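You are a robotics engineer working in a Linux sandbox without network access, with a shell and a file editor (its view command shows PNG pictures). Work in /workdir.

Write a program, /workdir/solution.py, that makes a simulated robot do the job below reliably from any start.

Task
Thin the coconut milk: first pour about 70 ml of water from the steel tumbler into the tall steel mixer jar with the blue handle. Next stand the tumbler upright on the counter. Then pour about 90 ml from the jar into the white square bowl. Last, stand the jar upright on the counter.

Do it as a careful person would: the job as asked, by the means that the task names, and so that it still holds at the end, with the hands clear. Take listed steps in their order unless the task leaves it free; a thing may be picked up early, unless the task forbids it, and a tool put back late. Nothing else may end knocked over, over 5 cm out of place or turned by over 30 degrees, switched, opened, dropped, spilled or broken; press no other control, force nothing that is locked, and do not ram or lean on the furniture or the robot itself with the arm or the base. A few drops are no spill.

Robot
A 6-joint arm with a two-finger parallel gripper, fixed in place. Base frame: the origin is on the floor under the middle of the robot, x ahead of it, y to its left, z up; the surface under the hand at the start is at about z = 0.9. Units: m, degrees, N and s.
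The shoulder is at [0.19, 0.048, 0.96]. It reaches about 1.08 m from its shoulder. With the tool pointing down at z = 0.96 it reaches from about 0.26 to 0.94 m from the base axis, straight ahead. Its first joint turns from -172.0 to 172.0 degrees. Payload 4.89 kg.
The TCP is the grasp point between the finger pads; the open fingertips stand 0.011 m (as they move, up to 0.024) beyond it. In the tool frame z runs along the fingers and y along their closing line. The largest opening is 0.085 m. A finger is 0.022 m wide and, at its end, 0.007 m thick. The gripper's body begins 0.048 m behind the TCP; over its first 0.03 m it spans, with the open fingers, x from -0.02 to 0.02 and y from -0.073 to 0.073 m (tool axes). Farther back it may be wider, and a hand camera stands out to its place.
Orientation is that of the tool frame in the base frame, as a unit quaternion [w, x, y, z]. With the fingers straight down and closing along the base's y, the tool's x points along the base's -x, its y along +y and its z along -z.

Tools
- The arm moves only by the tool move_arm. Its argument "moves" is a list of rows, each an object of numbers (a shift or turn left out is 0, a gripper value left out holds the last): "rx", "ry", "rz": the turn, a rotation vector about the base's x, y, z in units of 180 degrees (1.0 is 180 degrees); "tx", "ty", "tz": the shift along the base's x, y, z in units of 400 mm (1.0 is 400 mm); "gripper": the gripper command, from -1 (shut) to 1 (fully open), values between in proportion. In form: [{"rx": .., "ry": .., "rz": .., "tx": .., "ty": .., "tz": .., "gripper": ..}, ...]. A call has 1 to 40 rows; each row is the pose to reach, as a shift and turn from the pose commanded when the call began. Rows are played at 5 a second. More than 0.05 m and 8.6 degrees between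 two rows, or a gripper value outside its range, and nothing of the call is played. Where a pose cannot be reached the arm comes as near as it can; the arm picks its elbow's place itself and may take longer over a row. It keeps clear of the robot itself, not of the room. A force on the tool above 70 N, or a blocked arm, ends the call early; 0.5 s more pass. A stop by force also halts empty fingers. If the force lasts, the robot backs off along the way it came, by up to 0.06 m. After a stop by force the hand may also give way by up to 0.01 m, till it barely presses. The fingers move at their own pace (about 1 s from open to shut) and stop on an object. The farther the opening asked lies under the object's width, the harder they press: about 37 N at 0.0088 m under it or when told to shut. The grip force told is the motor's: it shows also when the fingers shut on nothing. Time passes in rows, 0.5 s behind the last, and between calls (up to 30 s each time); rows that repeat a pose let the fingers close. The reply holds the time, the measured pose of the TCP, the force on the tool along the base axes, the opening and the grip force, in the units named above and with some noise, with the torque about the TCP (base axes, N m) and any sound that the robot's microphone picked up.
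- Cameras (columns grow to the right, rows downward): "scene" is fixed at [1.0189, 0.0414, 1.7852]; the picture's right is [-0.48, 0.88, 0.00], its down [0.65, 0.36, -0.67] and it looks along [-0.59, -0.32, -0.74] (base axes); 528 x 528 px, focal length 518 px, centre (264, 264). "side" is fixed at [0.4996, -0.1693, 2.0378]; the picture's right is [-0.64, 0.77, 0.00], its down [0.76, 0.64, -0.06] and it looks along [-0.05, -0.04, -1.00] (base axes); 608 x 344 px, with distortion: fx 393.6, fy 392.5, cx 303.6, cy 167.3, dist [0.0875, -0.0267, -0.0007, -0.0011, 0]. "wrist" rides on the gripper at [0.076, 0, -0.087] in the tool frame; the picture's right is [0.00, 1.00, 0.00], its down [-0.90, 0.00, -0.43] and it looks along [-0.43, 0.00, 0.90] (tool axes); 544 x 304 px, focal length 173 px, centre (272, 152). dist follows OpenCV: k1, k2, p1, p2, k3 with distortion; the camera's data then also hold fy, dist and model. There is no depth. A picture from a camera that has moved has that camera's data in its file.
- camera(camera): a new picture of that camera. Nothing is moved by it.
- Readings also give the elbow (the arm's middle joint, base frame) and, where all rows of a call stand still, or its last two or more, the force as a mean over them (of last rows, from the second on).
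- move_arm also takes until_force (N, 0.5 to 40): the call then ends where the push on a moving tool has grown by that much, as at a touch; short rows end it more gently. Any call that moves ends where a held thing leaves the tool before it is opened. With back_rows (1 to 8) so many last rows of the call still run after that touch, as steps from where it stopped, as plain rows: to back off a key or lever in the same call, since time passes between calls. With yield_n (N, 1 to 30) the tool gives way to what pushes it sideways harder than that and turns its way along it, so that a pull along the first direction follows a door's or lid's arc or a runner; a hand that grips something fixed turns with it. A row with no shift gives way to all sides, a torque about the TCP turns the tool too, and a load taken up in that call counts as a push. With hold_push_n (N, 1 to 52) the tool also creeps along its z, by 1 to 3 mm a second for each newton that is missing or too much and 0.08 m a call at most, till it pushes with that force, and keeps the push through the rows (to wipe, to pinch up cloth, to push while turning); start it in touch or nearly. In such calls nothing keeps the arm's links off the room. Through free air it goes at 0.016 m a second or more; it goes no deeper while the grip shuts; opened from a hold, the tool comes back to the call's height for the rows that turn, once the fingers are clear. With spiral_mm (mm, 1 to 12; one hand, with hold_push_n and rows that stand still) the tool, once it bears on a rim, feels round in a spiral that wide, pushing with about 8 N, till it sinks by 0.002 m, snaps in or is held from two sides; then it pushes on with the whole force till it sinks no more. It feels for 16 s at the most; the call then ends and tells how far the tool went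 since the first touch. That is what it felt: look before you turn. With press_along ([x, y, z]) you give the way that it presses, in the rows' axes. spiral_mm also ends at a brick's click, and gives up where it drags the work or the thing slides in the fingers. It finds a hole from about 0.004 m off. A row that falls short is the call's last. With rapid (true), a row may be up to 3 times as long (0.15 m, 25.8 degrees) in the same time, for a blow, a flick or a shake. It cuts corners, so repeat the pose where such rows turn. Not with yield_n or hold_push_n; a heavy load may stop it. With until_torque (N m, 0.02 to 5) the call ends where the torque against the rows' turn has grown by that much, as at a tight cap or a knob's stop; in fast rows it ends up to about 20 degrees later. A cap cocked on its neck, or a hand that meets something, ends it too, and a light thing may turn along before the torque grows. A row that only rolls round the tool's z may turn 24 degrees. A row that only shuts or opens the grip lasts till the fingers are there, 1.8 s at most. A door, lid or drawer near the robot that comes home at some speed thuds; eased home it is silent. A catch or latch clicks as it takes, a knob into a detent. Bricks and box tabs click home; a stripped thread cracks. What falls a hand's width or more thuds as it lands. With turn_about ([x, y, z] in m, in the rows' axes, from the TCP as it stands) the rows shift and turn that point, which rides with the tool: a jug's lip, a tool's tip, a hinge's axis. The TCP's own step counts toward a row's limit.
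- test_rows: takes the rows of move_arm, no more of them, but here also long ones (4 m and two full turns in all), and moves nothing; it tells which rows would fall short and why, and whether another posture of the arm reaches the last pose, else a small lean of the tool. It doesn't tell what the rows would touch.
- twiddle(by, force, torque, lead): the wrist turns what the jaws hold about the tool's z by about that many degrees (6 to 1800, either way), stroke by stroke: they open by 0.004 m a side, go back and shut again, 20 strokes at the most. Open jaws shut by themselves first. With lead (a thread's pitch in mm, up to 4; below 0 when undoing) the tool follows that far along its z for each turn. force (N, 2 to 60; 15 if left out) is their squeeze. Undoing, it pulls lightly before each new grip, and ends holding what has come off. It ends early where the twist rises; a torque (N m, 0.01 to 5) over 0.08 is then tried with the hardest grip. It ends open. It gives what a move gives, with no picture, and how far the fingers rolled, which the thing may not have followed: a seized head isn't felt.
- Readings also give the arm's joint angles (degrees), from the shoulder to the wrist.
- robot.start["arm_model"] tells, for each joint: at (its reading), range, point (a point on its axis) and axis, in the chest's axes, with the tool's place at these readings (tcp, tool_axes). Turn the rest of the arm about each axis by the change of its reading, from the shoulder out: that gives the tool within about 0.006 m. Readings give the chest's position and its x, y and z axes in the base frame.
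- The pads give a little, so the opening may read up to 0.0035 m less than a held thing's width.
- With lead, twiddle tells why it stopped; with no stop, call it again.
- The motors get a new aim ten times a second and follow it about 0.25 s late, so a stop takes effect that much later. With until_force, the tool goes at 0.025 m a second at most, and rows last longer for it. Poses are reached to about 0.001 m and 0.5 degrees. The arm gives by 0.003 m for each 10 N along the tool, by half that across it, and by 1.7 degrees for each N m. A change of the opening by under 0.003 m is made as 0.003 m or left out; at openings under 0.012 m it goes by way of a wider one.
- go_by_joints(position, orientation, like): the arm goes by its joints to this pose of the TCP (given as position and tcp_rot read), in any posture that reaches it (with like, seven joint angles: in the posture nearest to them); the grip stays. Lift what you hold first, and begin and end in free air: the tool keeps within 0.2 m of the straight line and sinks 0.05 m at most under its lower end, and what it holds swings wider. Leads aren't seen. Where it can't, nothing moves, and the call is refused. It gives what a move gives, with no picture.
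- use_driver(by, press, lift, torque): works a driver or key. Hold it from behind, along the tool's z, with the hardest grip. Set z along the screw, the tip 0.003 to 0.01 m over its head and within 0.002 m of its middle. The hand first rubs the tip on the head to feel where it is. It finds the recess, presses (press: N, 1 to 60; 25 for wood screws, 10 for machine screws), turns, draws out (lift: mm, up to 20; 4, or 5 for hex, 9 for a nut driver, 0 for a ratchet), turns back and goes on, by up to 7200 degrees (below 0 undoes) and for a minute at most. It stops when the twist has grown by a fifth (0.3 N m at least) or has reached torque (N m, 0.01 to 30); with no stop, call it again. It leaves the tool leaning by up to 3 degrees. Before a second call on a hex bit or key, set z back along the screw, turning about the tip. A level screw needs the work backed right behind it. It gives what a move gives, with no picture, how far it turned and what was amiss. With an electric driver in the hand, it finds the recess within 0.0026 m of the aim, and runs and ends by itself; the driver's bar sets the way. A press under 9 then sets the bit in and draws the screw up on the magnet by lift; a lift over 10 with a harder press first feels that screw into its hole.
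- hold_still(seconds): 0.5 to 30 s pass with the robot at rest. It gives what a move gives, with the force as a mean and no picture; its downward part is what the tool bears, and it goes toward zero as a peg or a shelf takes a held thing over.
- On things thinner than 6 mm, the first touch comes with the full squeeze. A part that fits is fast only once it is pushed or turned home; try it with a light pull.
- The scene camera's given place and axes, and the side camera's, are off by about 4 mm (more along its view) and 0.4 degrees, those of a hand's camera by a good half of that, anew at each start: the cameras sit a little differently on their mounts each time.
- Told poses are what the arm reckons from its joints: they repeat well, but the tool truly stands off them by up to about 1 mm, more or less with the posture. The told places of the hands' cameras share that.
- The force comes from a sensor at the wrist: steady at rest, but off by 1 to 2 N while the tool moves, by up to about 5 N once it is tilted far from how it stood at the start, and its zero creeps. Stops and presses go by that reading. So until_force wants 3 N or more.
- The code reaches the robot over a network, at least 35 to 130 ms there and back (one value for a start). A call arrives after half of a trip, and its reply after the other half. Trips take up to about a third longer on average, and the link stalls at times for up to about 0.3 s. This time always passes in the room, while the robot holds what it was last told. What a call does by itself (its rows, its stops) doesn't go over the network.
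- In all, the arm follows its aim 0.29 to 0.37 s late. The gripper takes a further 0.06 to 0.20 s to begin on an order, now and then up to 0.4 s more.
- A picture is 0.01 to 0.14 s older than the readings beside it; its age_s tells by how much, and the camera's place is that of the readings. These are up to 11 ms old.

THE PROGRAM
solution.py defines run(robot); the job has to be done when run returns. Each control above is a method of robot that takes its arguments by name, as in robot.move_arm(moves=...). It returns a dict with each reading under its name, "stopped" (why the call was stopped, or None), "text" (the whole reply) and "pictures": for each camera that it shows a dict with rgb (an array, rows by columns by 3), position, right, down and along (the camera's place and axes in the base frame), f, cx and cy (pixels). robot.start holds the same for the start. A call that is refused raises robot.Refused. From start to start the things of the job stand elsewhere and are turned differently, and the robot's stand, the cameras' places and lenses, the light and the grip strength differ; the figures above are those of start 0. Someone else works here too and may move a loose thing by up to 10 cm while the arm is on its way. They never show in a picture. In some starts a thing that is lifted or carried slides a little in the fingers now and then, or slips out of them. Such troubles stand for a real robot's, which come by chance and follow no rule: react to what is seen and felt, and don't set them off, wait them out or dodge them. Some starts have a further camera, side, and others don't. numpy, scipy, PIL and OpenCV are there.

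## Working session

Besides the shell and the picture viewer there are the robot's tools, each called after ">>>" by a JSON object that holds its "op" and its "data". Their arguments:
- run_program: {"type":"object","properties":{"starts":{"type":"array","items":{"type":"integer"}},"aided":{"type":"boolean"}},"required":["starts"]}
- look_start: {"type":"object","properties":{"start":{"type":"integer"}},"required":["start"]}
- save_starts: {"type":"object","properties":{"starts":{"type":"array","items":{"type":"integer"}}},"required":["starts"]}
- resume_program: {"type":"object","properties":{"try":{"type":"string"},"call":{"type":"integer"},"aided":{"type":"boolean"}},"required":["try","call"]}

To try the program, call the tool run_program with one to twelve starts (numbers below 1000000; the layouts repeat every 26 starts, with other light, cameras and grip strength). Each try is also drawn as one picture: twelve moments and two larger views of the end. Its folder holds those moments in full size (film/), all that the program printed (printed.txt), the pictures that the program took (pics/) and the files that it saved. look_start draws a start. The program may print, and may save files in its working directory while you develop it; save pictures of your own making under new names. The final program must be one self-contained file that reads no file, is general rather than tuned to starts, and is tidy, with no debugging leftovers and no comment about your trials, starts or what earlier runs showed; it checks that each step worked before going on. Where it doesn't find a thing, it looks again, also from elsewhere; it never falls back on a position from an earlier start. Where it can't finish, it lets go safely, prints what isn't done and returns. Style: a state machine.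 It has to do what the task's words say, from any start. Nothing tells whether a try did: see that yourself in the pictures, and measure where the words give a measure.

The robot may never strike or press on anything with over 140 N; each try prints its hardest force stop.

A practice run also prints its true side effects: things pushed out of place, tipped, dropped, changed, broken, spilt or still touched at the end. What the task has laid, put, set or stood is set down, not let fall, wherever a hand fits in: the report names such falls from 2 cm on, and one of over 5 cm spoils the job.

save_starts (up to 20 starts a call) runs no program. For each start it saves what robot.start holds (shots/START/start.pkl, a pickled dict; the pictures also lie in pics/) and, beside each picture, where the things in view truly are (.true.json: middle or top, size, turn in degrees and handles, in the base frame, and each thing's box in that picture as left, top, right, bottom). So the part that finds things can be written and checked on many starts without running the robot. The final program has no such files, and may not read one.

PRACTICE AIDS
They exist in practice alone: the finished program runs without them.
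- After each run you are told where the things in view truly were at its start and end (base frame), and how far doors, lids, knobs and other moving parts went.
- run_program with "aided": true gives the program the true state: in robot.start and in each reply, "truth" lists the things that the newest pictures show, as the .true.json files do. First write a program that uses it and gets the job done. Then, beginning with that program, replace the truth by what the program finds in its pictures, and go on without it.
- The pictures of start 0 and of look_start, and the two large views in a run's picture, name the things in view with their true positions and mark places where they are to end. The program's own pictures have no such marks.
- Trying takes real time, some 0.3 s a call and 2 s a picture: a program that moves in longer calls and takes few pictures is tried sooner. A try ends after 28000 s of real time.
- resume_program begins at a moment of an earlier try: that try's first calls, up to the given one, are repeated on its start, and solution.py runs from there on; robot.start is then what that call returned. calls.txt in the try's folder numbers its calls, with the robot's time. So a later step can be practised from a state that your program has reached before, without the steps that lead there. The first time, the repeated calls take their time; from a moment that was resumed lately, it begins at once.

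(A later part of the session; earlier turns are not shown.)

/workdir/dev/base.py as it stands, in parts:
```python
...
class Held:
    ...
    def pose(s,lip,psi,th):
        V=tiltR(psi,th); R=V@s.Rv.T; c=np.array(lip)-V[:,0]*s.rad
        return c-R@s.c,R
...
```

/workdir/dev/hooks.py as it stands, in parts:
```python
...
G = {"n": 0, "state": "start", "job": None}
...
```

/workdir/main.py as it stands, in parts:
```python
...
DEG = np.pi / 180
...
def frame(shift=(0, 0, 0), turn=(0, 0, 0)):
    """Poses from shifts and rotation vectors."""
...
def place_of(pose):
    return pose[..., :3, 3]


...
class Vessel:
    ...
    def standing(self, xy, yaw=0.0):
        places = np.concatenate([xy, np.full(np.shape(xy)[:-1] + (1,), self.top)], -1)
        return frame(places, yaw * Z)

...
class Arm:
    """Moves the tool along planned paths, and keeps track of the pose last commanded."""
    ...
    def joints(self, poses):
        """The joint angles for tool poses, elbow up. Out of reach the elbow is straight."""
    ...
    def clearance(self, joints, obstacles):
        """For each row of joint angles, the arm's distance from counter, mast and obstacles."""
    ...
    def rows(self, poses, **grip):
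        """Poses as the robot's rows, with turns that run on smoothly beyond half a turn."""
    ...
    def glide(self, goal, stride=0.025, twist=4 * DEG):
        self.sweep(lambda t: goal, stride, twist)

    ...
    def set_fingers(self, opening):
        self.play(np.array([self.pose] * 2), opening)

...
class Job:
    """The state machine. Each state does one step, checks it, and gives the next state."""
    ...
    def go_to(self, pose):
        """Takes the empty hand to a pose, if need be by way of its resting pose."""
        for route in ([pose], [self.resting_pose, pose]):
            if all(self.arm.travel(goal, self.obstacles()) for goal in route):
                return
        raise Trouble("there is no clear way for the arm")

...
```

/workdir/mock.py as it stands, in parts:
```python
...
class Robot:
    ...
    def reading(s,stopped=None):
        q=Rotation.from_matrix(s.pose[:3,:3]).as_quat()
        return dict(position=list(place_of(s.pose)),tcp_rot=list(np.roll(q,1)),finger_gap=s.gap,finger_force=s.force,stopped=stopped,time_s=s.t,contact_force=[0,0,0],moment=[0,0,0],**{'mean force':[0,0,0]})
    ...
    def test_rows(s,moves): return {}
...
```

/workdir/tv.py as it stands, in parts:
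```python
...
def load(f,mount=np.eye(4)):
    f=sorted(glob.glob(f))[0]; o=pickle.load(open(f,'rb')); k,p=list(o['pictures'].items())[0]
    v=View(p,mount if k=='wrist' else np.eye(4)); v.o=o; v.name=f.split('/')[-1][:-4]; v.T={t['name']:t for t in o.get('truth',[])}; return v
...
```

```bash
cd /workdir && grep -c test_rows runs/033_start117/calls.txt; tail -50 runs/033_start117/calls.txt | head -30; cat > _a.py <<'E'
import pickle,glob,numpy as np
from main import *
np.set_printoptions(precision=3,suppress=True,linewidth=200)
o=pickle.load(open(glob.glob('runs/033_start117/p047*')[0],'rb'))
print(o['reading']['text'])
class R: pass
r=R(); r.start=pickle.load(open('shots/13/start.pkl','rb'))
a=Arm(r)
print(a.joints(o['tool'])/DEG, a.joints(a.pose)/DEG)
print(o['tool']); print(r.start['text'][:600])
E
python3 _a.py; cat runs/033_start117/printed.txt; ls runs/033_start117
```

```text
14
77 154.0 s camera
78 156.8 s move_arm
79 156.9 s camera
80 159.6 s move_arm
81 159.8 s camera
82 162.9 s move_arm
83 165.0 s move_arm
84 168.7 s move_arm
85 172.2 s move_arm
86 174.8 s hold_still
87 174.9 s camera
88 176.1 s camera
89 177.3 s camera
90 181.6 s move_arm
91 184.8 s move_arm
92 184.9 s camera
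93 187.3 s move_arm
94 189.4 s move_arm
95 189.5 s camera
96 192.3 s move_arm
97 192.4 s camera
98 195.5 s move_arm
99 195.6 s camera
100 198.3 s move_arm
101 200.4 s move_arm
102 203.8 s move_arm
103 207.2 s move_arm
104 209.8 s hold_still
105 209.9 s camera
106 211.2 s camera
time_s: 236.6
position: [0.7362, -0.1986, 1.0574]
tcp_rot: [-0.013, 0.986, 0.126, 0.104]
contact_force: [0.0, -0.9, 1.2]
moment: [0.12, 0.06, 0.04]
finger_gap: 0.0428
finger_force: 0.2
joint angles: [-30.2, 22.7, 0.0, 78.0, 109.4, 81.6, 135.8]
elbow: [0.2051, -0.077, 1.3518]
joints allow a turn about the tool's z of: [40.0, -310.0]
chest position: [0.0001, -0.0002, 0.9599]
chest axes: [[1.0, 0.0, 0.0], [0.0, 1.0, 0.0], [0.0, 0.0, 1.0]]
[-30.26   22.834  77.85  109.194  81.507 135.373] [-20.619 -16.756  71.88   55.124  90.    -20.619]
[[ 0.945  0.259  0.201  0.737]
 [ 0.253 -0.966  0.054 -0.198]
 [ 0.208  0.    -0.978  1.057]
 [ 0.     0.     0.     1.   ]]
time_s: 0.0
position: [0.3871, 0.0201, 1.3491]
tcp_rot: [0.0, 0.0, 1.0, 0.0]
contact_force: [0.0, 0.0, 0.0]
moment: [0.0, 0.0, 0.0]
finger_gap: 0.0853
finger_force: 0.1
joint angles: [-20.6, -16.8, 0.0, 71.9, 55.2, 90.0, -20.6]
elbow: [-0.0521, 0.05, 1.3671]
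chest position: [0.0001, -0.0, 0.9601]
chest axes: [[1.0, -0.0002, 0.0], [0.0002, 1.0, 0.0], [0.0, 0.0, 1.0]]
measure tumbler full 157.5 model 157.5 poured 0.0
measure tumbler full 157.5 model 84.2 poured 70.5
Poured about 70 ml from the tumbler into the jar; the tumbler stands upright.
measure jar full 512.5 model 512.5 poured 0.0
measure jar full 512.5 model 442.8 poured 67.0
measure jar full 512.5 model 417.7 poured 99.0
check_bowl jar full 512.9 model 417.7 poured 99.3
Poured about 99 ml from the jar into the bowl; the jar stands upright.
Setback in 'retire': there is no clear way for the arm.
calls.txt
film
film.png
log.txt
p001_inspect_wrist.pkl
p002_inspect_wrist.pkl
p003_reach_wrist.pkl
p004_reach_wrist.pkl
p005_reach_wrist.pkl
p006_lift_wrist.pkl
p007_carry_wrist.pkl
p008_carry_scene.pkl
p009_carry_side.pkl
p010_measure_wrist.pkl
p011_measure_wrist.pkl
p012_measure_wrist.pkl
p013_aim_wrist.pkl
p014_tip_wrist.pkl
p015_tip_wrist.pkl
p016_measure_wrist.pkl
p017_measure_wrist.pkl
p018_measure_wrist.pkl
p019_set_down_wrist.pkl
p020_check_standing_wrist.pkl
p021_inspect_wrist.pkl
p022_reach_wrist.pkl
p023_reach_wrist.pkl
p024_lift_wrist.pkl
p025_carry_wrist.pkl
p026_carry_scene.pkl
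p027_carry_side.pkl
p028_measure_wrist.pkl
p029_measure_wrist.pkl
p030_measure_wrist.pkl
p031_aim_wrist.pkl
p032_tip_wrist.pkl
p033_tip_wrist.pkl
p034_tip_wrist.pkl
p035_measure_wrist.pkl
p036_measure_wrist.pkl
p037_measure_wrist.pkl
p038_aim_wrist.pkl
p039_tip_wrist.pkl
p040_tip_wrist.pkl
p041_tip_wrist.pkl
p042_measure_wrist.pkl
p043_measure_wrist.pkl
p044_measure_wrist.pkl
p045_set_down_wrist.pkl
p046_check_standing_wrist.pkl
p047_check_bowl_wrist.pkl
pics
printed.txt
solution.py
```

```bash
cd /workdir && cat build.py; cat > dev/retire.py <<'E'


def run(robot):
    j = Job(robot)
    G["job"] = j
    goal = frame((0.737, -0.198, 1.057), Rotation.from_quat(np.roll([-0.013, 0.986, 0.126, 0.104], -1)).as_rotvec())
    def cf(poses):
        try:
            t = robot.test_rows(moves=j.arm.rows(poses))
        except robot.Refused as e:
            print("REFUSED", e)
            return False
        print(type(t), str(t)[:900])
        return "would fall short" not in t
    j.arm.can_follow = cf
    j.bowl.pose = j.bowl.standing(np.array([0.7905, -0.184]))
    j.jar.pose = j.jar.standing(np.array([0.5591, -0.4701]))
    j.arm.set_fingers(0.0)
    try:
        j.go_to(goal)
    except Trouble as e:
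        print("T", e)
        j.arm.glide(goal)
    print(j.arm.reading["text"])
    print("BACK")
    try:
        j.go_to(j.resting_pose)
    except Trouble as e:
        print("T", e)
E
python3 build.py 0 dev/retire.py
```

```text
import sys
cal=sys.argv[1] if len(sys.argv)>1 else '0'
extra=''.join(open(f).read() for f in sys.argv[2:])
open('solution.py','w').write(open('main.py').read()+open('dev/hooks.py').read().replace('__CAL__',cal)+extra)
```

>>> {"op": "run_program", "data": {"starts": [117], "aided": true}}

```text
start 117: the program ran to its end; ended at 19 s after 21 calls; force stops 0; side effects: none; picture: runs/034_start117/film.png
truly, at the start (base frame, m): steel tumbler middle [0.617, -0.794, 0.953], turned -27.0 degrees; mixer jar middle [0.582, -0.471, 1.008], turned -1.0 degrees; black granite counter top [0.85, -0.4, 0.9], turned -90.0 degrees; square bowl middle [0.791, -0.183, 0.932], turned -79.0 degrees
truly, at the end (base frame, m): steel tumbler middle [0.617, -0.794, 0.953], turned -27.0 degrees; mixer jar middle [0.582, -0.471, 1.008], turned -1.0 degrees; black granite counter top [0.85, -0.4, 0.9], turned -90.0 degrees; square bowl middle [0.791, -0.183, 0.932], turned -79.0 degrees; chilli paste bowl middle [0.685, -0.203, 0.918], turned -90.0 degrees; square plate middle [0.745, -0.144, 0.908], turned -85.0 degrees; strainer middle [0.897, -0.394, 0.976], turned -139.0 degrees; coconut pulp middle [0.961, -0.34, 0.967]; steel pot middle [0.963, -0.339, 0.95], turned -90.0 degrees; teaspoon middle [0.95, -0.035, 0.907], turned -6.0 degrees; measuring jug middle [0.75, 0.135, 0.972], turned -110.0 degrees; steel bowl middle [0.95, 0.075, 0.928], turned -90.0 degrees
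et the robot's body; short by 0.014 m and 3.0 degrees; another posture of the arm reaches the last pose)", 'truth': [{'name': 'steel tumbler', 'centre': [0.617, -0.794, 0.953], 'size': [0.074, 0.074, 0.105], 'yaw': -27.0, 'tilt': 0, 'foot_top_z': [0.9, 1.005]}, {'name': 'mixer jar', 'centre': [0.582, -0.471, 1.008], 'size': [0.194, 0.14, 0.215], 'yaw': -1.0, 'tilt': 0, 'foot_top_z': [0.9, 1.115], 'handles': [[0.669, -0.473, 1.039]]}, {'name': 'black granite counter', 'top': [0.85, -0.4, 0.9], 'size': [1.52, 0.9], 'yaw': -90.0}, {'name': 'square bowl', 'centre': [0.791, -0.183, 0.932], 'size': [0.135, 0.124, 0.057], 'yaw': -
<class 'dict'> {'stopped': None, 'text': "would fall short: row 31, 32, 33, 34, 35, 36, 37, 38 (row 31: the arm would meet the robot's body; short by 0.015 m and 4.0 degrees; another posture of the arm reaches the last pose)", 'would fall short': "row 31, 32, 33, 34, 35, 36, 37, 38 (row 31: the arm would meet the robot's body; short by 0.015 m and 4.0 degrees; another posture of the arm reaches the last pose)", 'truth': [{'name': 'steel tumbler', 'centre': [0.617, -0.794, 0.953], 'size': [0.074, 0.074, 0.105], 'yaw': -27.0, 'tilt': 0, 'foot_top_z': [0.9, 1.005]}, {'name': 'mixer jar', 'centre': [0.582, -0.471, 1.008], 'size': [0.194, 0.14, 0.215], 'yaw': -1.0, 'tilt': 0, 'foot_top_z': [0.9, 1.115], 'handles': [[0.669, -0.473, 1.039]]}, {'name': 'black granite counter', 'top': [0.85, -0.4, 0.9], 'size': [1.52, 0.9], 'yaw': -90.0}, {'name': 'square bowl', 'centre': [0.791, -0.183, 0.932], 'size': [0.135,
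<class 'dict'> {'stopped': None, 'text': "would fall short: row 32, 33, 34, 35, 36 (row 32: the arm would meet the robot's body; short by 0.014 m and 3.0 degrees; another posture of the arm reaches the last pose)", 'would fall short': "row 32, 33, 34, 35, 36 (row 32: the arm would meet the robot's body; short by 0.014 m and 3.0 degrees; another posture of the arm reaches the last pose)", 'truth': [{'name': 'steel tumbler', 'centre': [0.617, -0.794, 0.953], 'size': [0.074, 0.074, 0.105], 'yaw': -27.0, 'tilt': 0, 'foot_top_z': [0.9, 1.005]}, {'name': 'mixer jar', 'centre': [0.582, -0.471, 1.008], 'size': [0.194, 0.14, 0.215], 'yaw': -1.0, 'tilt': 0, 'foot_top_z': [0.9, 1.115], 'handles': [[0.669, -0.473, 1.039]]}, {'name': 'black granite counter', 'top': [0.85, -0.4, 0.9], 'size': [1.52, 0.9], 'yaw': -90.0}, {'name': 'square bowl', 'centre': [0.791, -0.183, 0.932], 'size': [0.135, 0.124, 0.057], 'yaw': -
T there is no clear way for the arm
```

```bash
cd /workdir && cut -c1-230 runs/034_start117/printed.txt; cat > _a.py <<'E'
import pickle,glob,numpy as np
from main import *
np.set_printoptions(precision=2,suppress=True,linewidth=200)
class R: pass
for s in list(range(16))+list(range(26,42)):
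    r=R(); r.start=pickle.load(open(f'shots/{s}/start.pkl','rb'))
    a=Arm(r); print(s,place_of(a.pose),a.joints(a.pose)/DEG, a.clearance(a.joints(a.pose[None]),[]))
o=pickle.load(open(glob.glob('runs/033_start117/p001*')[0],'rb'))
import json
print(open(sorted(glob.glob('runs/033_start117/pics/*wrist*.json'))[0]).read())
E
python3 _a.py
```

```text
<class 'dict'> {'stopped': None, 'text': "would fall short: row 7, 8, 9, 10, 11, 12 (row 7: the arm would meet the robot's body; short by 0.009 m and 0.0 degrees; another posture of the arm reaches the last pose)", 'would fall sho
<class 'dict'> {'stopped': None, 'text': "would fall short: row 7, 8, 9, 10, 11 (row 7: the arm would meet the robot's body; short by 0.006 m and 0.0 degrees; another posture of the arm reaches the last pose)", 'would fall short':
<class 'dict'> {'stopped': None, 'text': "would fall short: row 7, 8, 9, 10, 11, 12 (row 7: the arm would meet the robot's body; short by 0.009 m and 0.0 degrees; another posture of the arm reaches the last pose)", 'would fall sho
<class 'dict'> {'stopped': None, 'text': "would fall short: row 7, 8, 9, 10, 11 (row 7: the arm would meet the robot's body; short by 0.006 m and 0.0 degrees; another posture of the arm reaches the last pose)", 'would fall short':
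<class 'dict'> {'stopped': None, 'text': 'every row is in reach', 'every row is in reach': '', 'truth': [{'name': 'steel tumbler', 'centre': [0.617, -0.794, 0.953], 'size': [0.074, 0.074, 0.105], 'yaw': -27.0, 'tilt': 0, 'foot_top
<class 'dict'> {'stopped': None, 'text': "would fall short: row 7, 8, 9, 10, 11, 12 (row 7: the arm would meet the robot's body; short by 0.009 m and 0.0 degrees; another posture of the arm reaches the last pose)", 'would fall sho
<class 'dict'> {'stopped': None, 'text': "would fall short: row 7, 8, 9, 10, 11 (row 7: the arm would meet the robot's body; short by 0.006 m and 0.0 degrees; another posture of the arm reaches the last pose)", 'would fall short':
<class 'dict'> {'stopped': None, 'text': "would fall short: row 7, 8, 9, 10, 11, 12 (row 7: the arm would meet the robot's body; short by 0.009 m and 0.0 degrees; another posture of the arm reaches the last pose)", 'would fall sho
<class 'dict'> {'stopped': None, 'text': "would fall short: row 7, 8, 9, 10, 11 (row 7: the arm would meet the robot's body; short by 0.006 m and 0.0 degrees; another posture of the arm reaches the last pose)", 'would fall short':
T there is no clear way for the arm
time_s: 18.2
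position: [0.7373, -0.1981, 1.057]
tcp_rot: [-0.01, 0.987, 0.126, 0.104]
contact_force: [-0.1, -1.2, 0.4]
moment: [0.13, 0.01, 0.03]
finger_gap: 0.0428
finger_force: 0.0
joint angles: [-30.1, 22.8, 0.0, 78.0, 109.6, 81.9, 136.0]
elbow: [0.2059, -0.077, 1.352]
joints allow a turn about the tool's z of: [40.0, -310.0]
chest position: [0.0001, -0.0002, 0.9599]
chest axes: [[1.0, 0.0, 0.0], [0.0, 1.0, 0.0], [0.0, 0.0, 1.0]]
BACK
<class 'dict'> {'stopped': None, 'text': "would fall short: row 31, 32, 33, 34, 35, 36, 37, 38 (row 31: the arm would meet the robot's body; short by 0.015 m and 4.0 degrees; another posture of the arm reaches the last pose)", 'wo
<class 'dict'> {'stopped': None, 'text': "would fall short: row 32, 33, 34, 35, 36 (row 32: the arm would meet the robot's body; short by 0.014 m and 3.0 degrees; another posture of the arm reaches the last pose)", 'would fall sho
<class 'dict'> {'stopped': None, 'text': "would fall short: row 31, 32, 33, 34, 35, 36, 37, 38 (row 31: the arm would meet the robot's body; short by 0.015 m and 4.0 degrees; another posture of the arm reaches the last pose)", 'wo
<class 'dict'> {'stopped': None, 'text': "would fall short: row 32, 33, 34, 35, 36 (row 32: the arm would meet the robot's body; short by 0.014 m and 3.0 degrees; another posture of the arm reaches the last pose)", 'would fall sho
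<class 'dict'> {'stopped': None, 'text': "would fall short: row 31, 32, 33, 34, 35, 36, 37, 38 (row 31: the arm would meet the robot's body; short by 0.015 m and 4.0 degrees; another posture of the arm reaches the last pose)", 'wo
<class 'dict'> {'stopped': None, 'text': "would fall short: row 32, 33, 34, 35, 36 (row 32: the arm would meet the robot's body; short by 0.014 m and 3.0 degrees; another posture of the arm reaches the last pose)", 'would fall sho
<class 'dict'> {'stopped': None, 'text': "would fall short: row 31, 32, 33, 34, 35, 36, 37, 38 (row 31: the arm would meet the robot's body; short by 0.015 m and 4.0 degrees; another posture of the arm reaches the last pose)", 'wo
<class 'dict'> {'stopped': None, 'text': "would fall short: row 32, 33, 34, 35, 36 (row 32: the arm would meet the robot's body; short by 0.014 m and 3.0 degrees; another posture of the arm reaches the last pose)", 'would fall sho
T there is no clear way for the arm
0 [ 0.3  -0.25  1.33] [-69.83 -16.26  75.66  59.25  90.07 -69.83] [0.1]
1 [ 0.37 -0.11  1.33] [-42.66 -18.21  76.76  58.73  89.85 -42.43] [0.12]
2 [ 0.38 -0.06  1.37] [-34.29 -14.43  65.83  51.3   90.06 -34.29] [0.09]
3 [0.37 0.11 1.33] [ -4.07 -18.14  76.79  58.65  90.    -4.07] [0.04]
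4 [ 0.27 -0.39  1.35] [-78.81  -1.69  60.08  58.41  89.89 -78.81] [0.08]
5 [0.36 0.13 1.33] [ -0.34 -17.98  76.66  58.8   90.    -0.34] [0.03]
6 [ 0.33 -0.21  1.33] [-60.86 -17.06  76.09  59.03  90.   -60.86] [0.11]
7 [ 0.26 -0.41  1.33] [-81.24  -0.97  63.13  62.27  90.02 -81.46] [0.07]
8 [0.35 0.16 1.33] [  5.87 -17.66  76.43  58.77  90.     5.87] [0.01]
9 [ 0.33 -0.21  1.33] [-61.98 -16.97  76.01  59.2   89.95 -61.98] [0.11]
10 [ 0.33 -0.21  1.37] [-60.9  -13.54  65.81  52.26  90.   -60.78] [0.11]
11 [ 0.36 -0.14  1.33] [-48.98 -18.    76.73  58.8   89.91 -48.98] [0.13]
12 [ 0.39 -0.03  1.33] [-29.72 -18.49  77.05  58.57  90.   -29.72] [0.1]
13 [0.39 0.02 1.35] [-20.62 -16.76  71.88  55.12  90.   -20.62] [0.07]
14 [ 0.33 -0.2   1.33] [-60.4  -17.14  76.23  59.09  90.   -60.4 ] [0.11]
15 [0.38 0.07 1.39] [-12.33 -13.27  62.82  49.55  90.   -12.33] [0.05]
26 [0.37 0.12 1.33] [ -3.26 -18.12  76.8   58.81  90.22  -3.38] [0.03]
27 [0.38 0.07 1.33] [-11.69 -18.45  76.93  58.73  90.07 -11.69] [0.05]
28 [ 0.37 -0.1   1.33] [-41.54 -18.17  76.74  58.57  90.   -41.54] [0.12]
29 [0.44 0.02 1.39] [-17.36  -6.79  57.31  50.4   90.03 -17.36] [0.07]
30 [0.38 0.08 1.33] [-10.1  -18.31  76.89  58.59  90.   -10.1 ] [0.05]
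31 [0.44 0.04 1.33] [-15.   -11.77  72.52  60.75  90.   -15.  ] [0.06]
32 [0.37 0.1  1.33] [ -5.75 -18.18  76.79  58.62  90.11  -5.63] [0.04]
33 [ 0.38 -0.09  1.33] [-39.47 -18.26  76.9   58.64  90.   -39.47] [0.12]
34 [ 0.39 -0.05  1.33] [-32.55 -18.44  77.01  58.57  90.   -32.55] [0.1]
35 [ 0.39 -0.03  1.37] [-28.69 -15.08  67.28  52.21  90.   -28.81] [0.09]
36 [0.38 0.06 1.33] [-14.15 -18.41  76.92  58.51  90.   -14.15] [0.06]
37 [ 0.38 -0.07  1.35] [-36.15 -16.3   71.19  54.99  90.35 -36.26] [0.1]
38 [ 0.3  -0.25  1.33] [-69.2  -16.41  75.74  59.34  90.   -69.2 ] [0.1]
39 [0.44 0.05 1.33] [-12.38 -11.9   72.54  60.89  90.06 -12.26] [0.05]
40 [ 0.3  -0.36  1.33] [-74.09  -3.89  65.9   62.01  90.   -73.97] [0.09]
41 [0.38 0.06 1.38] [-13.9  -13.69  63.86  50.06  90.03 -13.9 ] [0.06]
{"position": [0.0328, -0.5504, 1.4121], "right": [-0.0009, 1.0, -0.0005], "down": [0.9029, 0.001, 0.4299], "along": [0.4299, -0.0001, -0.9029], "f": 173.3, "cx": 272.0, "cy": 152.0, "age_s": 0.053}
```

>>> {"op": "save_starts", "data": {"starts": [117,52,54,55,57,58,60,61,62,63,64,65,66,91,104,114]}}

```text
shots/117: start.pkl, pics/000_scene.true.json, pics/000_wrist.true.json, pics/000_side.true.json
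shots/52: start.pkl, pics/000_scene.true.json, pics/000_wrist.true.json, pics/000_side.true.json
shots/54: start.pkl, pics/000_scene.true.json, pics/000_wrist.true.json, pics/000_side.true.json
shots/55: start.pkl, pics/000_scene.true.json, pics/000_wrist.true.json, pics/000_side.true.json
shots/57: start.pkl, pics/000_scene.true.json, pics/000_wrist.true.json, pics/000_side.true.json
shots/58: start.pkl, pics/000_scene.true.json, pics/000_wrist.true.json, pics/000_side.true.json
shots/60: start.pkl, pics/000_scene.true.json, pics/000_wrist.true.json
shots/61: start.pkl, pics/000_scene.true.json, pics/000_wrist.true.json
shots/62: start.pkl, pics/000_scene.true.json, pics/000_wrist.true.json, pics/000_side.true.json
shots/63: start.pkl, pics/000_scene.true.json, pics/000_wrist.true.json, pics/000_side.true.json
shots/64: start.pkl, pics/000_scene.true.json, pics/000_wrist.true.json, pics/000_side.true.json
shots/65: start.pkl, pics/000_scene.true.json, pics/000_wrist.true.json, pics/000_side.true.json
shots/66: start.pkl, pics/000_scene.true.json, pics/000_wrist.true.json
shots/91: start.pkl, pics/000_scene.true.json, pics/000_wrist.true.json, pics/000_side.true.json
shots/104: start.pkl, pics/000_scene.true.json, pics/000_wrist.true.json, pics/000_side.true.json
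shots/114: start.pkl, pics/000_scene.true.json, pics/000_wrist.true.json
```

```bash
cd /workdir && cat > _a.py <<'E'
import pickle,glob,numpy as np,json
from main import *
np.set_printoptions(precision=2,suppress=True,linewidth=200)
class R: pass
for s in [117, 52, 54, 55, 57, 58, 60, 61, 62, 63, 64, 65, 66, 91, 104, 114]:
    r=R(); r.start=pickle.load(open(f'shots/{s}/start.pkl','rb'))
    a=Arm(r); 
    T={t['name']:t.get('centre') for t in json.load(open(f'shots/{s}/pics/000_scene.true.json'))} if 0 else ''
    print(s,place_of(a.pose),a.joints(a.pose)/DEG, r.start['joint angles'], a.clearance(a.joints(a.pose[None]),[]))
for f in sorted(glob.glob('runs/03[23]*/pics/000_wrist.json')):
    print(f,json.load(open(f))['position'])
E
python3 _a.py
```

```text
117 [ 0.11 -0.55  1.33] [-99.    12.82  47.64  60.46  90.   -99.  ] [-99.0, 12.8, 0.0, 47.6, 60.4, 90.0, -99.0] [0.02]
52 [ 0.33 -0.2   1.33] [-59.14 -17.22  76.19  58.97  90.   -59.14] [-59.1, -17.2, 0.0, 76.2, 59.0, 90.0, -59.1] [0.12]
54 [ 0.26 -0.29  1.37] [-77.04 -11.98  64.62  52.64  90.   -77.04] [-77.0, -12.0, 0.0, 64.7, 52.7, 90.0, -77.0] [0.08]
55 [ 0.15 -0.54  1.33] [-94.23  12.05  48.61  60.66  90.   -94.23] [-94.2, 12.0, 0.0, 48.7, 60.7, 90.0, -94.2] [0.02]
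57 [ 0.24 -0.3   1.37] [-80.91 -11.51  64.08  52.68  90.02 -80.91] [-80.9, -11.5, 0.0, 64.0, 52.6, 90.0, -80.9] [0.08]
58 [ 0.37 -0.1   1.37] [-42.27 -14.75  67.32  52.48  90.08 -42.27] [-42.3, -14.8, 0.0, 67.4, 52.5, 90.0, -42.3] [0.11]
60 [ 0.31 -0.23  1.33] [-65.2  -16.74  75.94  59.2   90.   -65.2 ] [-65.2, -16.7, 0.0, 75.9, 59.2, 90.0, -65.2] [0.11]
61 [ 0.23 -0.39  1.38] [-84.97  -1.13  54.81  53.78  90.12 -85.32] [-84.9, -1.1, 0.0, 54.7, 53.7, 90.1, -85.3] [0.07]
62 [ 0.26 -0.29  1.37] [-77.66 -11.92  64.66  52.73  90.   -77.66] [-77.7, -11.9, 0.0, 64.6, 52.7, 90.0, -77.6] [0.08]
63 [0.39 0.02 1.33] [-20.82 -18.47  76.95  58.52  90.11 -20.82] [-20.9, -18.5, 0.0, 77.0, 58.5, 90.0, -20.9] [0.07]
64 [ 0.28 -0.27  1.33] [-73.84 -16.07  75.54  59.48  90.   -73.84] [-73.8, -16.0, 0.0, 75.5, 59.4, 90.0, -73.8] [0.09]
65 [ 0.24 -0.3   1.39] [-80.99  -9.39  58.52  49.13  90.   -80.87] [-81.0, -9.4, 0.0, 58.5, 49.2, 90.0, -80.9] [0.07]
66 [ 0.38 -0.07  1.36] [-35.61 -15.26  68.08  52.82  90.   -35.61] [-35.6, -15.2, 0.0, 68.0, 52.8, 90.0, -35.6] [0.1]
91 [ 0.26 -0.29  1.38] [-77.55 -10.77  61.39  50.62  90.   -77.44] [-77.6, -10.8, 0.0, 61.3, 50.6, 90.0, -77.5] [0.08]
104 [ 0.32 -0.22  1.33] [-64.23 -16.82  75.96  59.09  90.1  -64.12] [-64.2, -16.8, 0.0, 76.0, 59.1, 90.1, -64.1] [0.11]
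114 [ 0.38 -0.05  1.36] [-33.34 -15.69  69.18  53.49  90.   -33.34] [-33.4, -15.7, 0.0, 69.1, 53.5, 89.9, -33.4] [0.1]
runs/032_start33/pics/000_wrist.json [0.3028, -0.0884, 1.4119]
runs/032_start54/pics/000_wrist.json [0.1872, -0.2853, 1.4577]
runs/032_start61/pics/000_wrist.json [0.1529, -0.395, 1.4615]
runs/032_start63/pics/000_wrist.json [0.3117, 0.018, 1.4123]
runs/032_start78/pics/000_wrist.json [0.3017, -0.0891, 1.4118]
runs/032_start79/pics/000_wrist.json [0.1912, -0.3939, 1.4117]
runs/032_start82/pics/000_wrist.json [0.2309, -0.3622, 1.4122]
runs/032_start84/pics/000_wrist.json [0.2843, -0.1438, 1.4118]
runs/032_start86/pics/000_wrist.json [0.2971, 0.1078, 1.4123]
runs/032_start88/pics/000_wrist.json [0.1498, -0.4152, 1.4124]
runs/032_start91/pics/000_wrist.json [0.1855, -0.2873, 1.4708]
runs/032_start93/pics/000_wrist.json [0.1973, -0.387, 1.4463]
runs/033_start104/pics/000_wrist.json [0.2411, -0.2245, 1.4121]
runs/033_start114/pics/000_wrist.json [0.3082, -0.0527, 1.4467]
runs/033_start117/pics/000_wrist.json [0.0328, -0.5504, 1.4121]
runs/033_start80/pics/000_wrist.json [0.2235, -0.3686, 1.4122]
runs/033_start81/pics/000_wrist.json [0.1451, -0.4193, 1.412]
runs/033_start83/pics/000_wrist.json [0.2562, -0.2009, 1.4553]
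runs/033_start84/pics/000_wrist.json [0.2843, -0.1438, 1.4118]
runs/033_start85/pics/000_wrist.json [0.1168, -0.5251, 1.4125]
runs/033_start87/pics/000_wrist.json [0.2998, -0.0978, 1.4676]
runs/033_start89/pics/000_wrist.json [0.1779, -0.2925, 1.4327]
runs/033_start90/pics/000_wrist.json [0.1388, -0.4217, 1.4129]
runs/033_start92/pics/000_wrist.json [0.301, 0.0917, 1.412]
```

View /workdir/runs/034_start117/film.png

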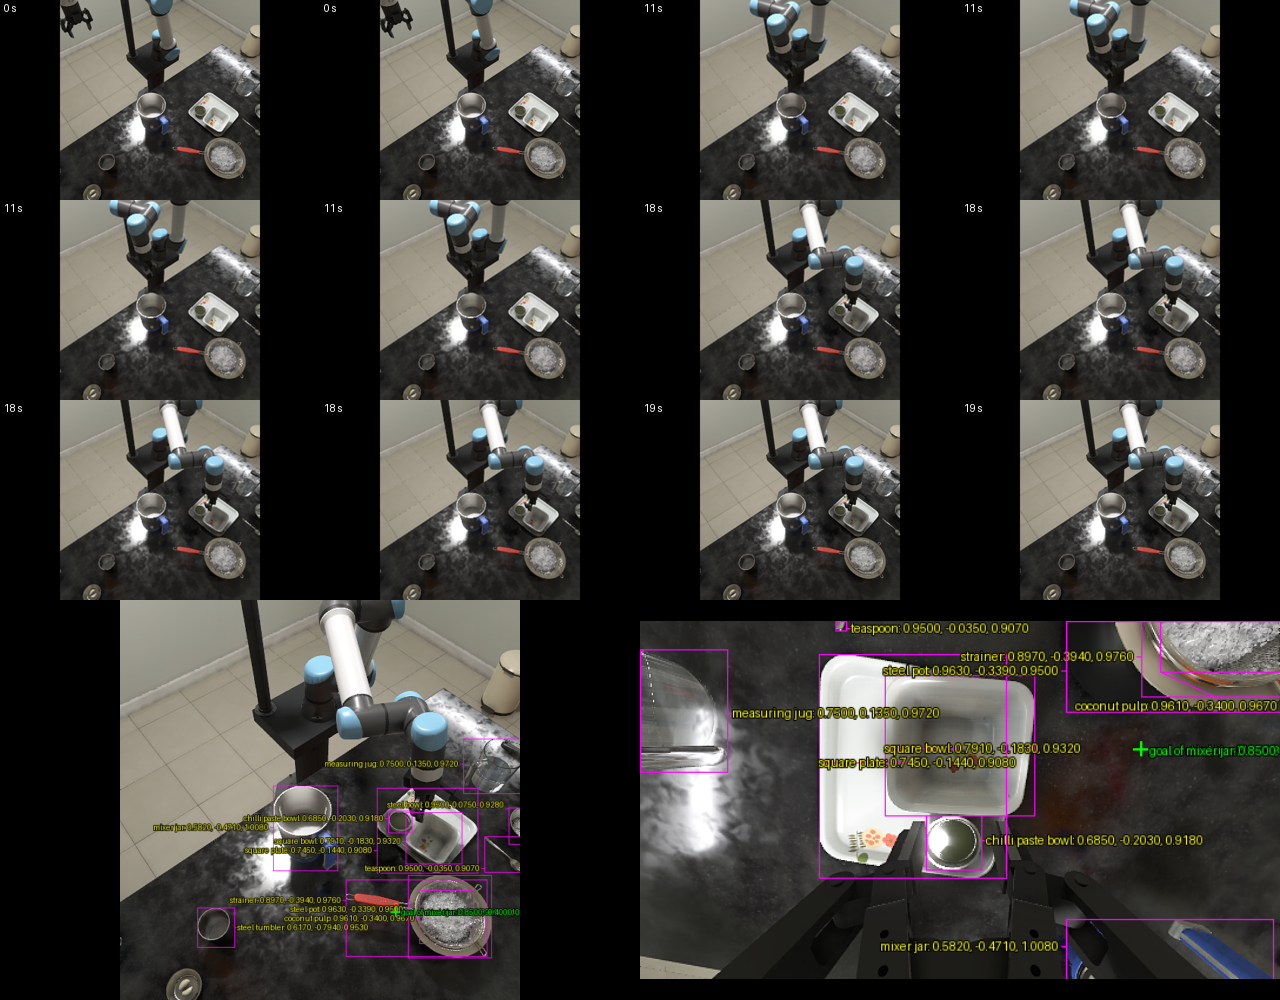

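```bash
cd /workdir && grep -v SLOW runs/033_start92/log.txt | sed -n 14,75p | cut -c1-200
```

```text
  35.0 lift           #6 follow sup 0.45 d [  6.2  -2.2 -20.9] [ 3.21 11.52  5.15] tilt 11.95 gap 0.0691 27.9 F [-1.2, -2.5, -3.5]
  35.0 lift           #6 follow sup 0.45 d [  6.2  -2.2 -20.9] [ 3.21 11.52  5.15] tilt 11.95 gap 0.0691 27.9 F [-1.2, -2.5, -3.5]
  35.0 lift           TROUBLE the tumbler has slid in the fingers
  35.0 recover        done cpu 0.0 
  35.0 bring_back     done cpu 0.0 
  35.0 set_down       #7 follow sup 0.54 d [ 0.  -0.1  0. ] [0.04 0.09 0.  ] tilt 12.05 gap 0.0691 27.9 F [-1.2, -2.5, -3.5]
  35.0 set_down       #7 follow sup 0.45 d [  6.3  -2.3 -20.9] [ 3.18 11.45  5.15] tilt 11.88 gap 0.0691 27.9 F [-1.2, -2.5, -3.5]
  43.0 set_down       done cpu 1.2 landed dz -0.5 F [-1.2, -2.7, -2.2]
  48.2 release        done cpu 0.0 
  48.2 check_standing #8 sight tumbler moved 2.6 sup 0.53 [ 0.3995 -0.626   1.005 ] mount [ 0.679  -2.1794  0.6023] [0. 0. 0.]
  48.2 check_standing done cpu 0.6 
  48.2 review         done cpu 0.0 
  53.3 inspect        #9 sight jar moved 2.1 sup 0.57 [ 0.4542 -0.1404  1.115 ] mount [ 0.7651 -2.3838  1.258 ] [0. 0. 0.]
  57.7 inspect        #10 sight tumbler moved 0.2 sup 0.59 [ 0.3994 -0.6258  1.005 ] mount [ 0.8427 -2.1233  0.5471] [0. 0. 0.]
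  57.7 inspect        done cpu 0.7 
  57.7 plan           done cpu 0.3 az -10 yaw -52
  62.7 reach          #11 sight tumbler moved 0.4 sup 0.51 [ 0.3991 -0.6255  1.005 ] mount [ 0.8247 -2.0522  0.7009] [0. 0. 0.]
  65.1 reach          #12 sight tumbler moved 1.7 sup 0.53 [ 0.3997 -0.6271  1.005 ] mount [ 0.8333 -2.1307  0.58  ] [0. 0. 0.]
  67.3 reach          #13 sight tumbler moved 0.7 sup 0.59 [ 0.3995 -0.6277  1.005 ] mount [ 0.8432 -2.2221  0.4389] [0. 0. 0.]
  67.3 reach          done cpu 1.1 
  69.4 grasp          done cpu 0.0 
  73.0 lift           #14 follow sup 0.64 d [ 2.6 -1.8 -2.4] [1.43 0.81 5.27] tilt 1.64 gap 0.0672 24.8 F [-1.3, -2.8, -4.7]
  73.0 lift           #14 follow sup 0.64 d [ 2.6 -1.8 -2.4] [1.43 0.81 5.27] tilt 1.64 gap 0.0672 24.8 F [-1.3, -2.8, -4.7]
  73.0 lift           done cpu 1.2 
  79.9 carry          #15 follow sup 0.62 d [-0.2  0.  -0.5] [0.04 0.22 0.  ] tilt 0.22 gap 0.0672 25.5 F [-0.7, -2.0, -3.5]
  79.9 carry          #15 follow sup 0.62 d [ 2.5 -1.8 -3. ] [1.27 1.06 0.  ] tilt 0.22 gap 0.0672 25.5 F [-0.7, -2.0, -3.5]
  79.9 carry          search jar [(0.67, [0.46, -0.15]), (0.67, [0.461, -0.15]), (0.67, [0.461, -0.149])]
  79.9 carry          done cpu 1.3 
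  86.6 measure        #17 follow sup 0.62 d [0.3 0.2 0.2] [-0.01 -0.19 -0.  ] tilt 21.81 gap 0.0672 25.5 F [-1.5, -1.7, -3.0]
  86.6 measure        #17 follow sup 0.59 d [ 2.7 -1.5 -2.7] [1.46 0.95 0.  ] tilt 21.85 gap 0.0672 25.5 F [-1.5, -1.7, -3.0]
  86.6 measure        #18 follow sup 0.62 d [-0.  0. -0.] [ 0.   -0.07 -0.  ] tilt 21.74 gap 0.0672 25.5 F [-1.5, -1.7, -3.0]
  86.6 measure        #18 follow sup 0.59 d [ 2.7 -1.5 -2.7] [1.49 0.93 0.  ] tilt 21.83 gap 0.0672 25.5 F [-1.5, -1.7, -3.0]
  86.6 measure        #19 follow sup 0.62 d [ 0.  0. -0.] [-0.07  0.07  0.  ] tilt 21.82 gap 0.0672 25.5 F [-1.5, -1.7, -3.0]
  86.6 measure        #19 follow sup 0.60 d [ 2.7 -1.5 -2.7] [1.5  0.95 0.  ] tilt 21.85 gap 0.0672 25.5 F [-1.5, -1.7, -3.0]
  86.6 measure        #17 shore tumbler 161.5 ml sup 0.81
  86.6 measure        #18 shore tumbler 161.5 ml sup 0.81
  86.6 measure        #19 shore tumbler 161.5 ml sup 0.79
  86.6 measure        done cpu 3.1 full 161.5 model 161.5 poured 0.0
  93.0 aim            #20 follow sup 0.66 d [ 0.1 -0.4 -0.5] [ 0.08 -0.2  -0.  ] tilt 48.10 gap 0.0672 25.2 F [-2.4, -0.2, -1.6]
  93.0 aim            #20 follow sup 0.64 d [ 2.9 -1.9 -3.2] [1.41 0.73 0.  ] tilt 48.12 gap 0.0672 25.2 F [-2.4, -0.2, -1.6]
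  93.0 aim            #20 misses free 0.52 sup 0.86 [-0.003 -0.001  0.   ]
  95.9 aim            done cpu 1.7 
  95.9 tip            schedule content 161.5 missing 70.0 from 48.3 brim 55.3 [56.76 64.09 69.96 54.04]
  98.1 tip            #21 follow sup 0.60 d [-0.2 -0.   0.3] [ 0.33 -0.08 -0.  ] tilt 56.68 gap 0.0672 25.0 F [-0.6, 0.2, -2.5]
 101.2 tip            #22 follow sup 0.60 d [0.5 0.2 0. ] [ 0.04 -0.06 -0.  ] tilt 64.08 gap 0.0672 24.6 F [-0.6, 0.3, -1.9]
 106.4 tip            done cpu 1.8 full 161.5 model 88.5 poured 0.0
 112.5 measure        #23 follow sup 0.58 d [-2.3  0.9  1.4] [-1.66 -5.22 -0.02] tilt 16.86 gap 0.0672 23.6 F [-1.7, -1.5, -2.1]
 112.5 measure        #23 follow sup 0.58 d [ 0.5 -1.3 -1.8] [ 0.08 -4.66  5.2 ] tilt 16.84 gap 0.0672 23.6 F [-1.7, -1.5, -2.1]
 112.5 measure        #24 follow sup 0.62 d [-0. -0.  0.] [-0.01  0.04  0.02] tilt 16.90 gap 0.0672 23.6 F [-1.7, -1.5, -2.1]
 112.5 measure        #24 follow sup 0.58 d [ 0.5 -1.3 -1.7] [ 0.33 -4.51  0.  ] tilt 16.98 gap 0.0672 23.6 F [-1.7, -1.5, -2.1]
 112.5 measure        #25 follow sup 0.61 d [-0. -0.  0.] [ 0.09 -0.04  0.  ] tilt 16.86 gap 0.0672 23.6 F [-1.7, -1.5, -2.1]
 112.5 measure        #25 follow sup 0.58 d [ 0.5 -1.3 -1.7] [ 0.15 -4.69  5.18] tilt 16.81 gap 0.0672 23.6 F [-1.7, -1.5, -2.1]
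 112.5 measure        #23 shore tumbler 116.0 ml sup 0.54
 112.5 measure        #24 shore tumbler 115.5 ml sup 0.55
 112.5 measure        #25 shore tumbler 116.0 ml sup 0.57
 112.5 measure        done cpu 3.2 full 161.5 model 105.0 poured 42.5
 120.9 aim            #26 follow sup 0.64 d [ 0.4  0.  -0.2] [ 0.81 -0.09 -0.  ] tilt 56.87 gap 0.0672 23.9 F [-0.9, 0.3, -1.2]
 120.9 aim            #26 follow sup 0.61 d [ 0.9 -1.3 -1.9] [ 0.96 -4.67  5.21] tilt 56.89 gap 0.0672 23.9 F [-0.9, 0.3, -1.2]
 120.9 aim            #26 misses free 0.58 sup 0.84 [0. 0. 0.]
 124.0 aim            done cpu 1.9 
 124.0 tip            schedule content 105.0 missing 27.5 from 56.9 brim 63.9 [64.64 68.12 70.9  56.31]
 126.1 tip            #27 follow sup 0.67 d [ 0.  -0.9  0.2] [ 0.08 -0.14  0.  ] tilt 64.51 gap 0.0672 24.2 F [-1.3, 0.6, -1.1]
```

```bash
cd /workdir && for d in runs/03[0-3]*; do echo -n "$d: "; grep "measure tumbler" $d/printed.txt | awk '{printf "%s(%s) ", $8, $4}'; echo; done
```

```text
runs/030_start52: 0.0(174.5) 64.0(174.5) 
runs/030_start54: 0.0(178.0) 66.0(178.0) 
runs/030_start55: 0.0(153.5) 70.5(153.5) 
runs/030_start57: 0.0(155.5) 71.5(155.5) 
runs/030_start58: 0.0(180.0) 69.0(180.0) 
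runs/030_start60: 0.0(193.5) 69.0(193.5) 
runs/030_start61: 0.0(162.0) 67.5(162.0) 
runs/030_start62: 0.0(152.5) 70.0(152.5) 
runs/030_start63: 0.0(172.5) 68.5(172.5) 
runs/030_start64: 0.0(206.5) 65.5(206.5) 
runs/030_start65: 0.0(199.5) 68.0(199.5) 
runs/030_start66: 0.0(147.5) 73.5(147.5) 
runs/031_start29: 0.0(181.0) 64.5(181.0) 
runs/031_start33: 0.0(188.0) 69.0(188.0) 
runs/031_start38: 0.0(204.0) 69.5(204.0) 
runs/031_start41: 0.0(192.0) 65.0(192.0) 
runs/031_start54: 0.0(177.5) 60.0(177.5) 66.5(177.5) 
runs/031_start55: 0.0(153.5) 72.0(153.5) 
runs/031_start57: 0.0(155.0) 71.5(155.0) 
runs/031_start61: 0.0(162.0) 68.0(162.0) 
runs/031_start62: 0.0(152.5) 69.0(152.5) 
runs/031_start63: 0.0(172.5) 68.5(172.5) 
runs/031_start65: 0.0(207.0) 67.5(207.0) 
runs/031_start66: 0.0(147.5) 73.5(147.5) 
runs/032_start33: 0.0(188.0) 69.0(188.0) 
runs/032_start54: 0.0(178.0) 66.5(178.0) 
runs/032_start61: 0.0(162.0) 67.5(162.0) 
runs/032_start63: 0.0(172.5) 68.5(172.5) 
runs/032_start78: 0.0(203.0) -3.5(203.0) 67.5(203.0) 
runs/032_start79: 0.0(167.0) -3.0(167.0) 68.5(167.0) 
runs/032_start82: 0.0(192.5) 70.0(192.5) 
runs/032_start84: 0.0(173.0) 67.0(173.0) 
runs/032_start86: 0.0(165.5) 70.5(165.5) 
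runs/032_start88: 0.0(199.5) 67.5(199.5) 
runs/032_start91: 0.0(191.5) 10.5(191.5) 65.5(191.5) 
runs/032_start93: 0.0(180.5) 66.5(180.5) 
runs/033_start104: 0.0(192.0) 69.0(192.0) 
runs/033_start114: 0.0(179.0) 67.5(179.0) 
runs/033_start117: 0.0(157.5) 70.5(157.5) 
runs/033_start80: 0.0(167.0) 71.0(167.0) 
runs/033_start81: 0.0(174.0) 73.0(174.0) 
runs/033_start83: 0.0(155.5) 68.0(155.5) 
runs/033_start84: 0.0(172.0) 68.5(172.0) 
runs/033_start85: 0.0(169.0) 70.5(169.0) 
runs/033_start87: 0.0(162.0) 70.5(162.0) 
runs/033_start89: 0.0(147.5) 67.5(147.5) 
runs/033_start90: 0.0(183.5) 65.5(183.5) 
runs/033_start92: 0.0(161.5) 42.5(161.5) 83.5(161.5) 
```

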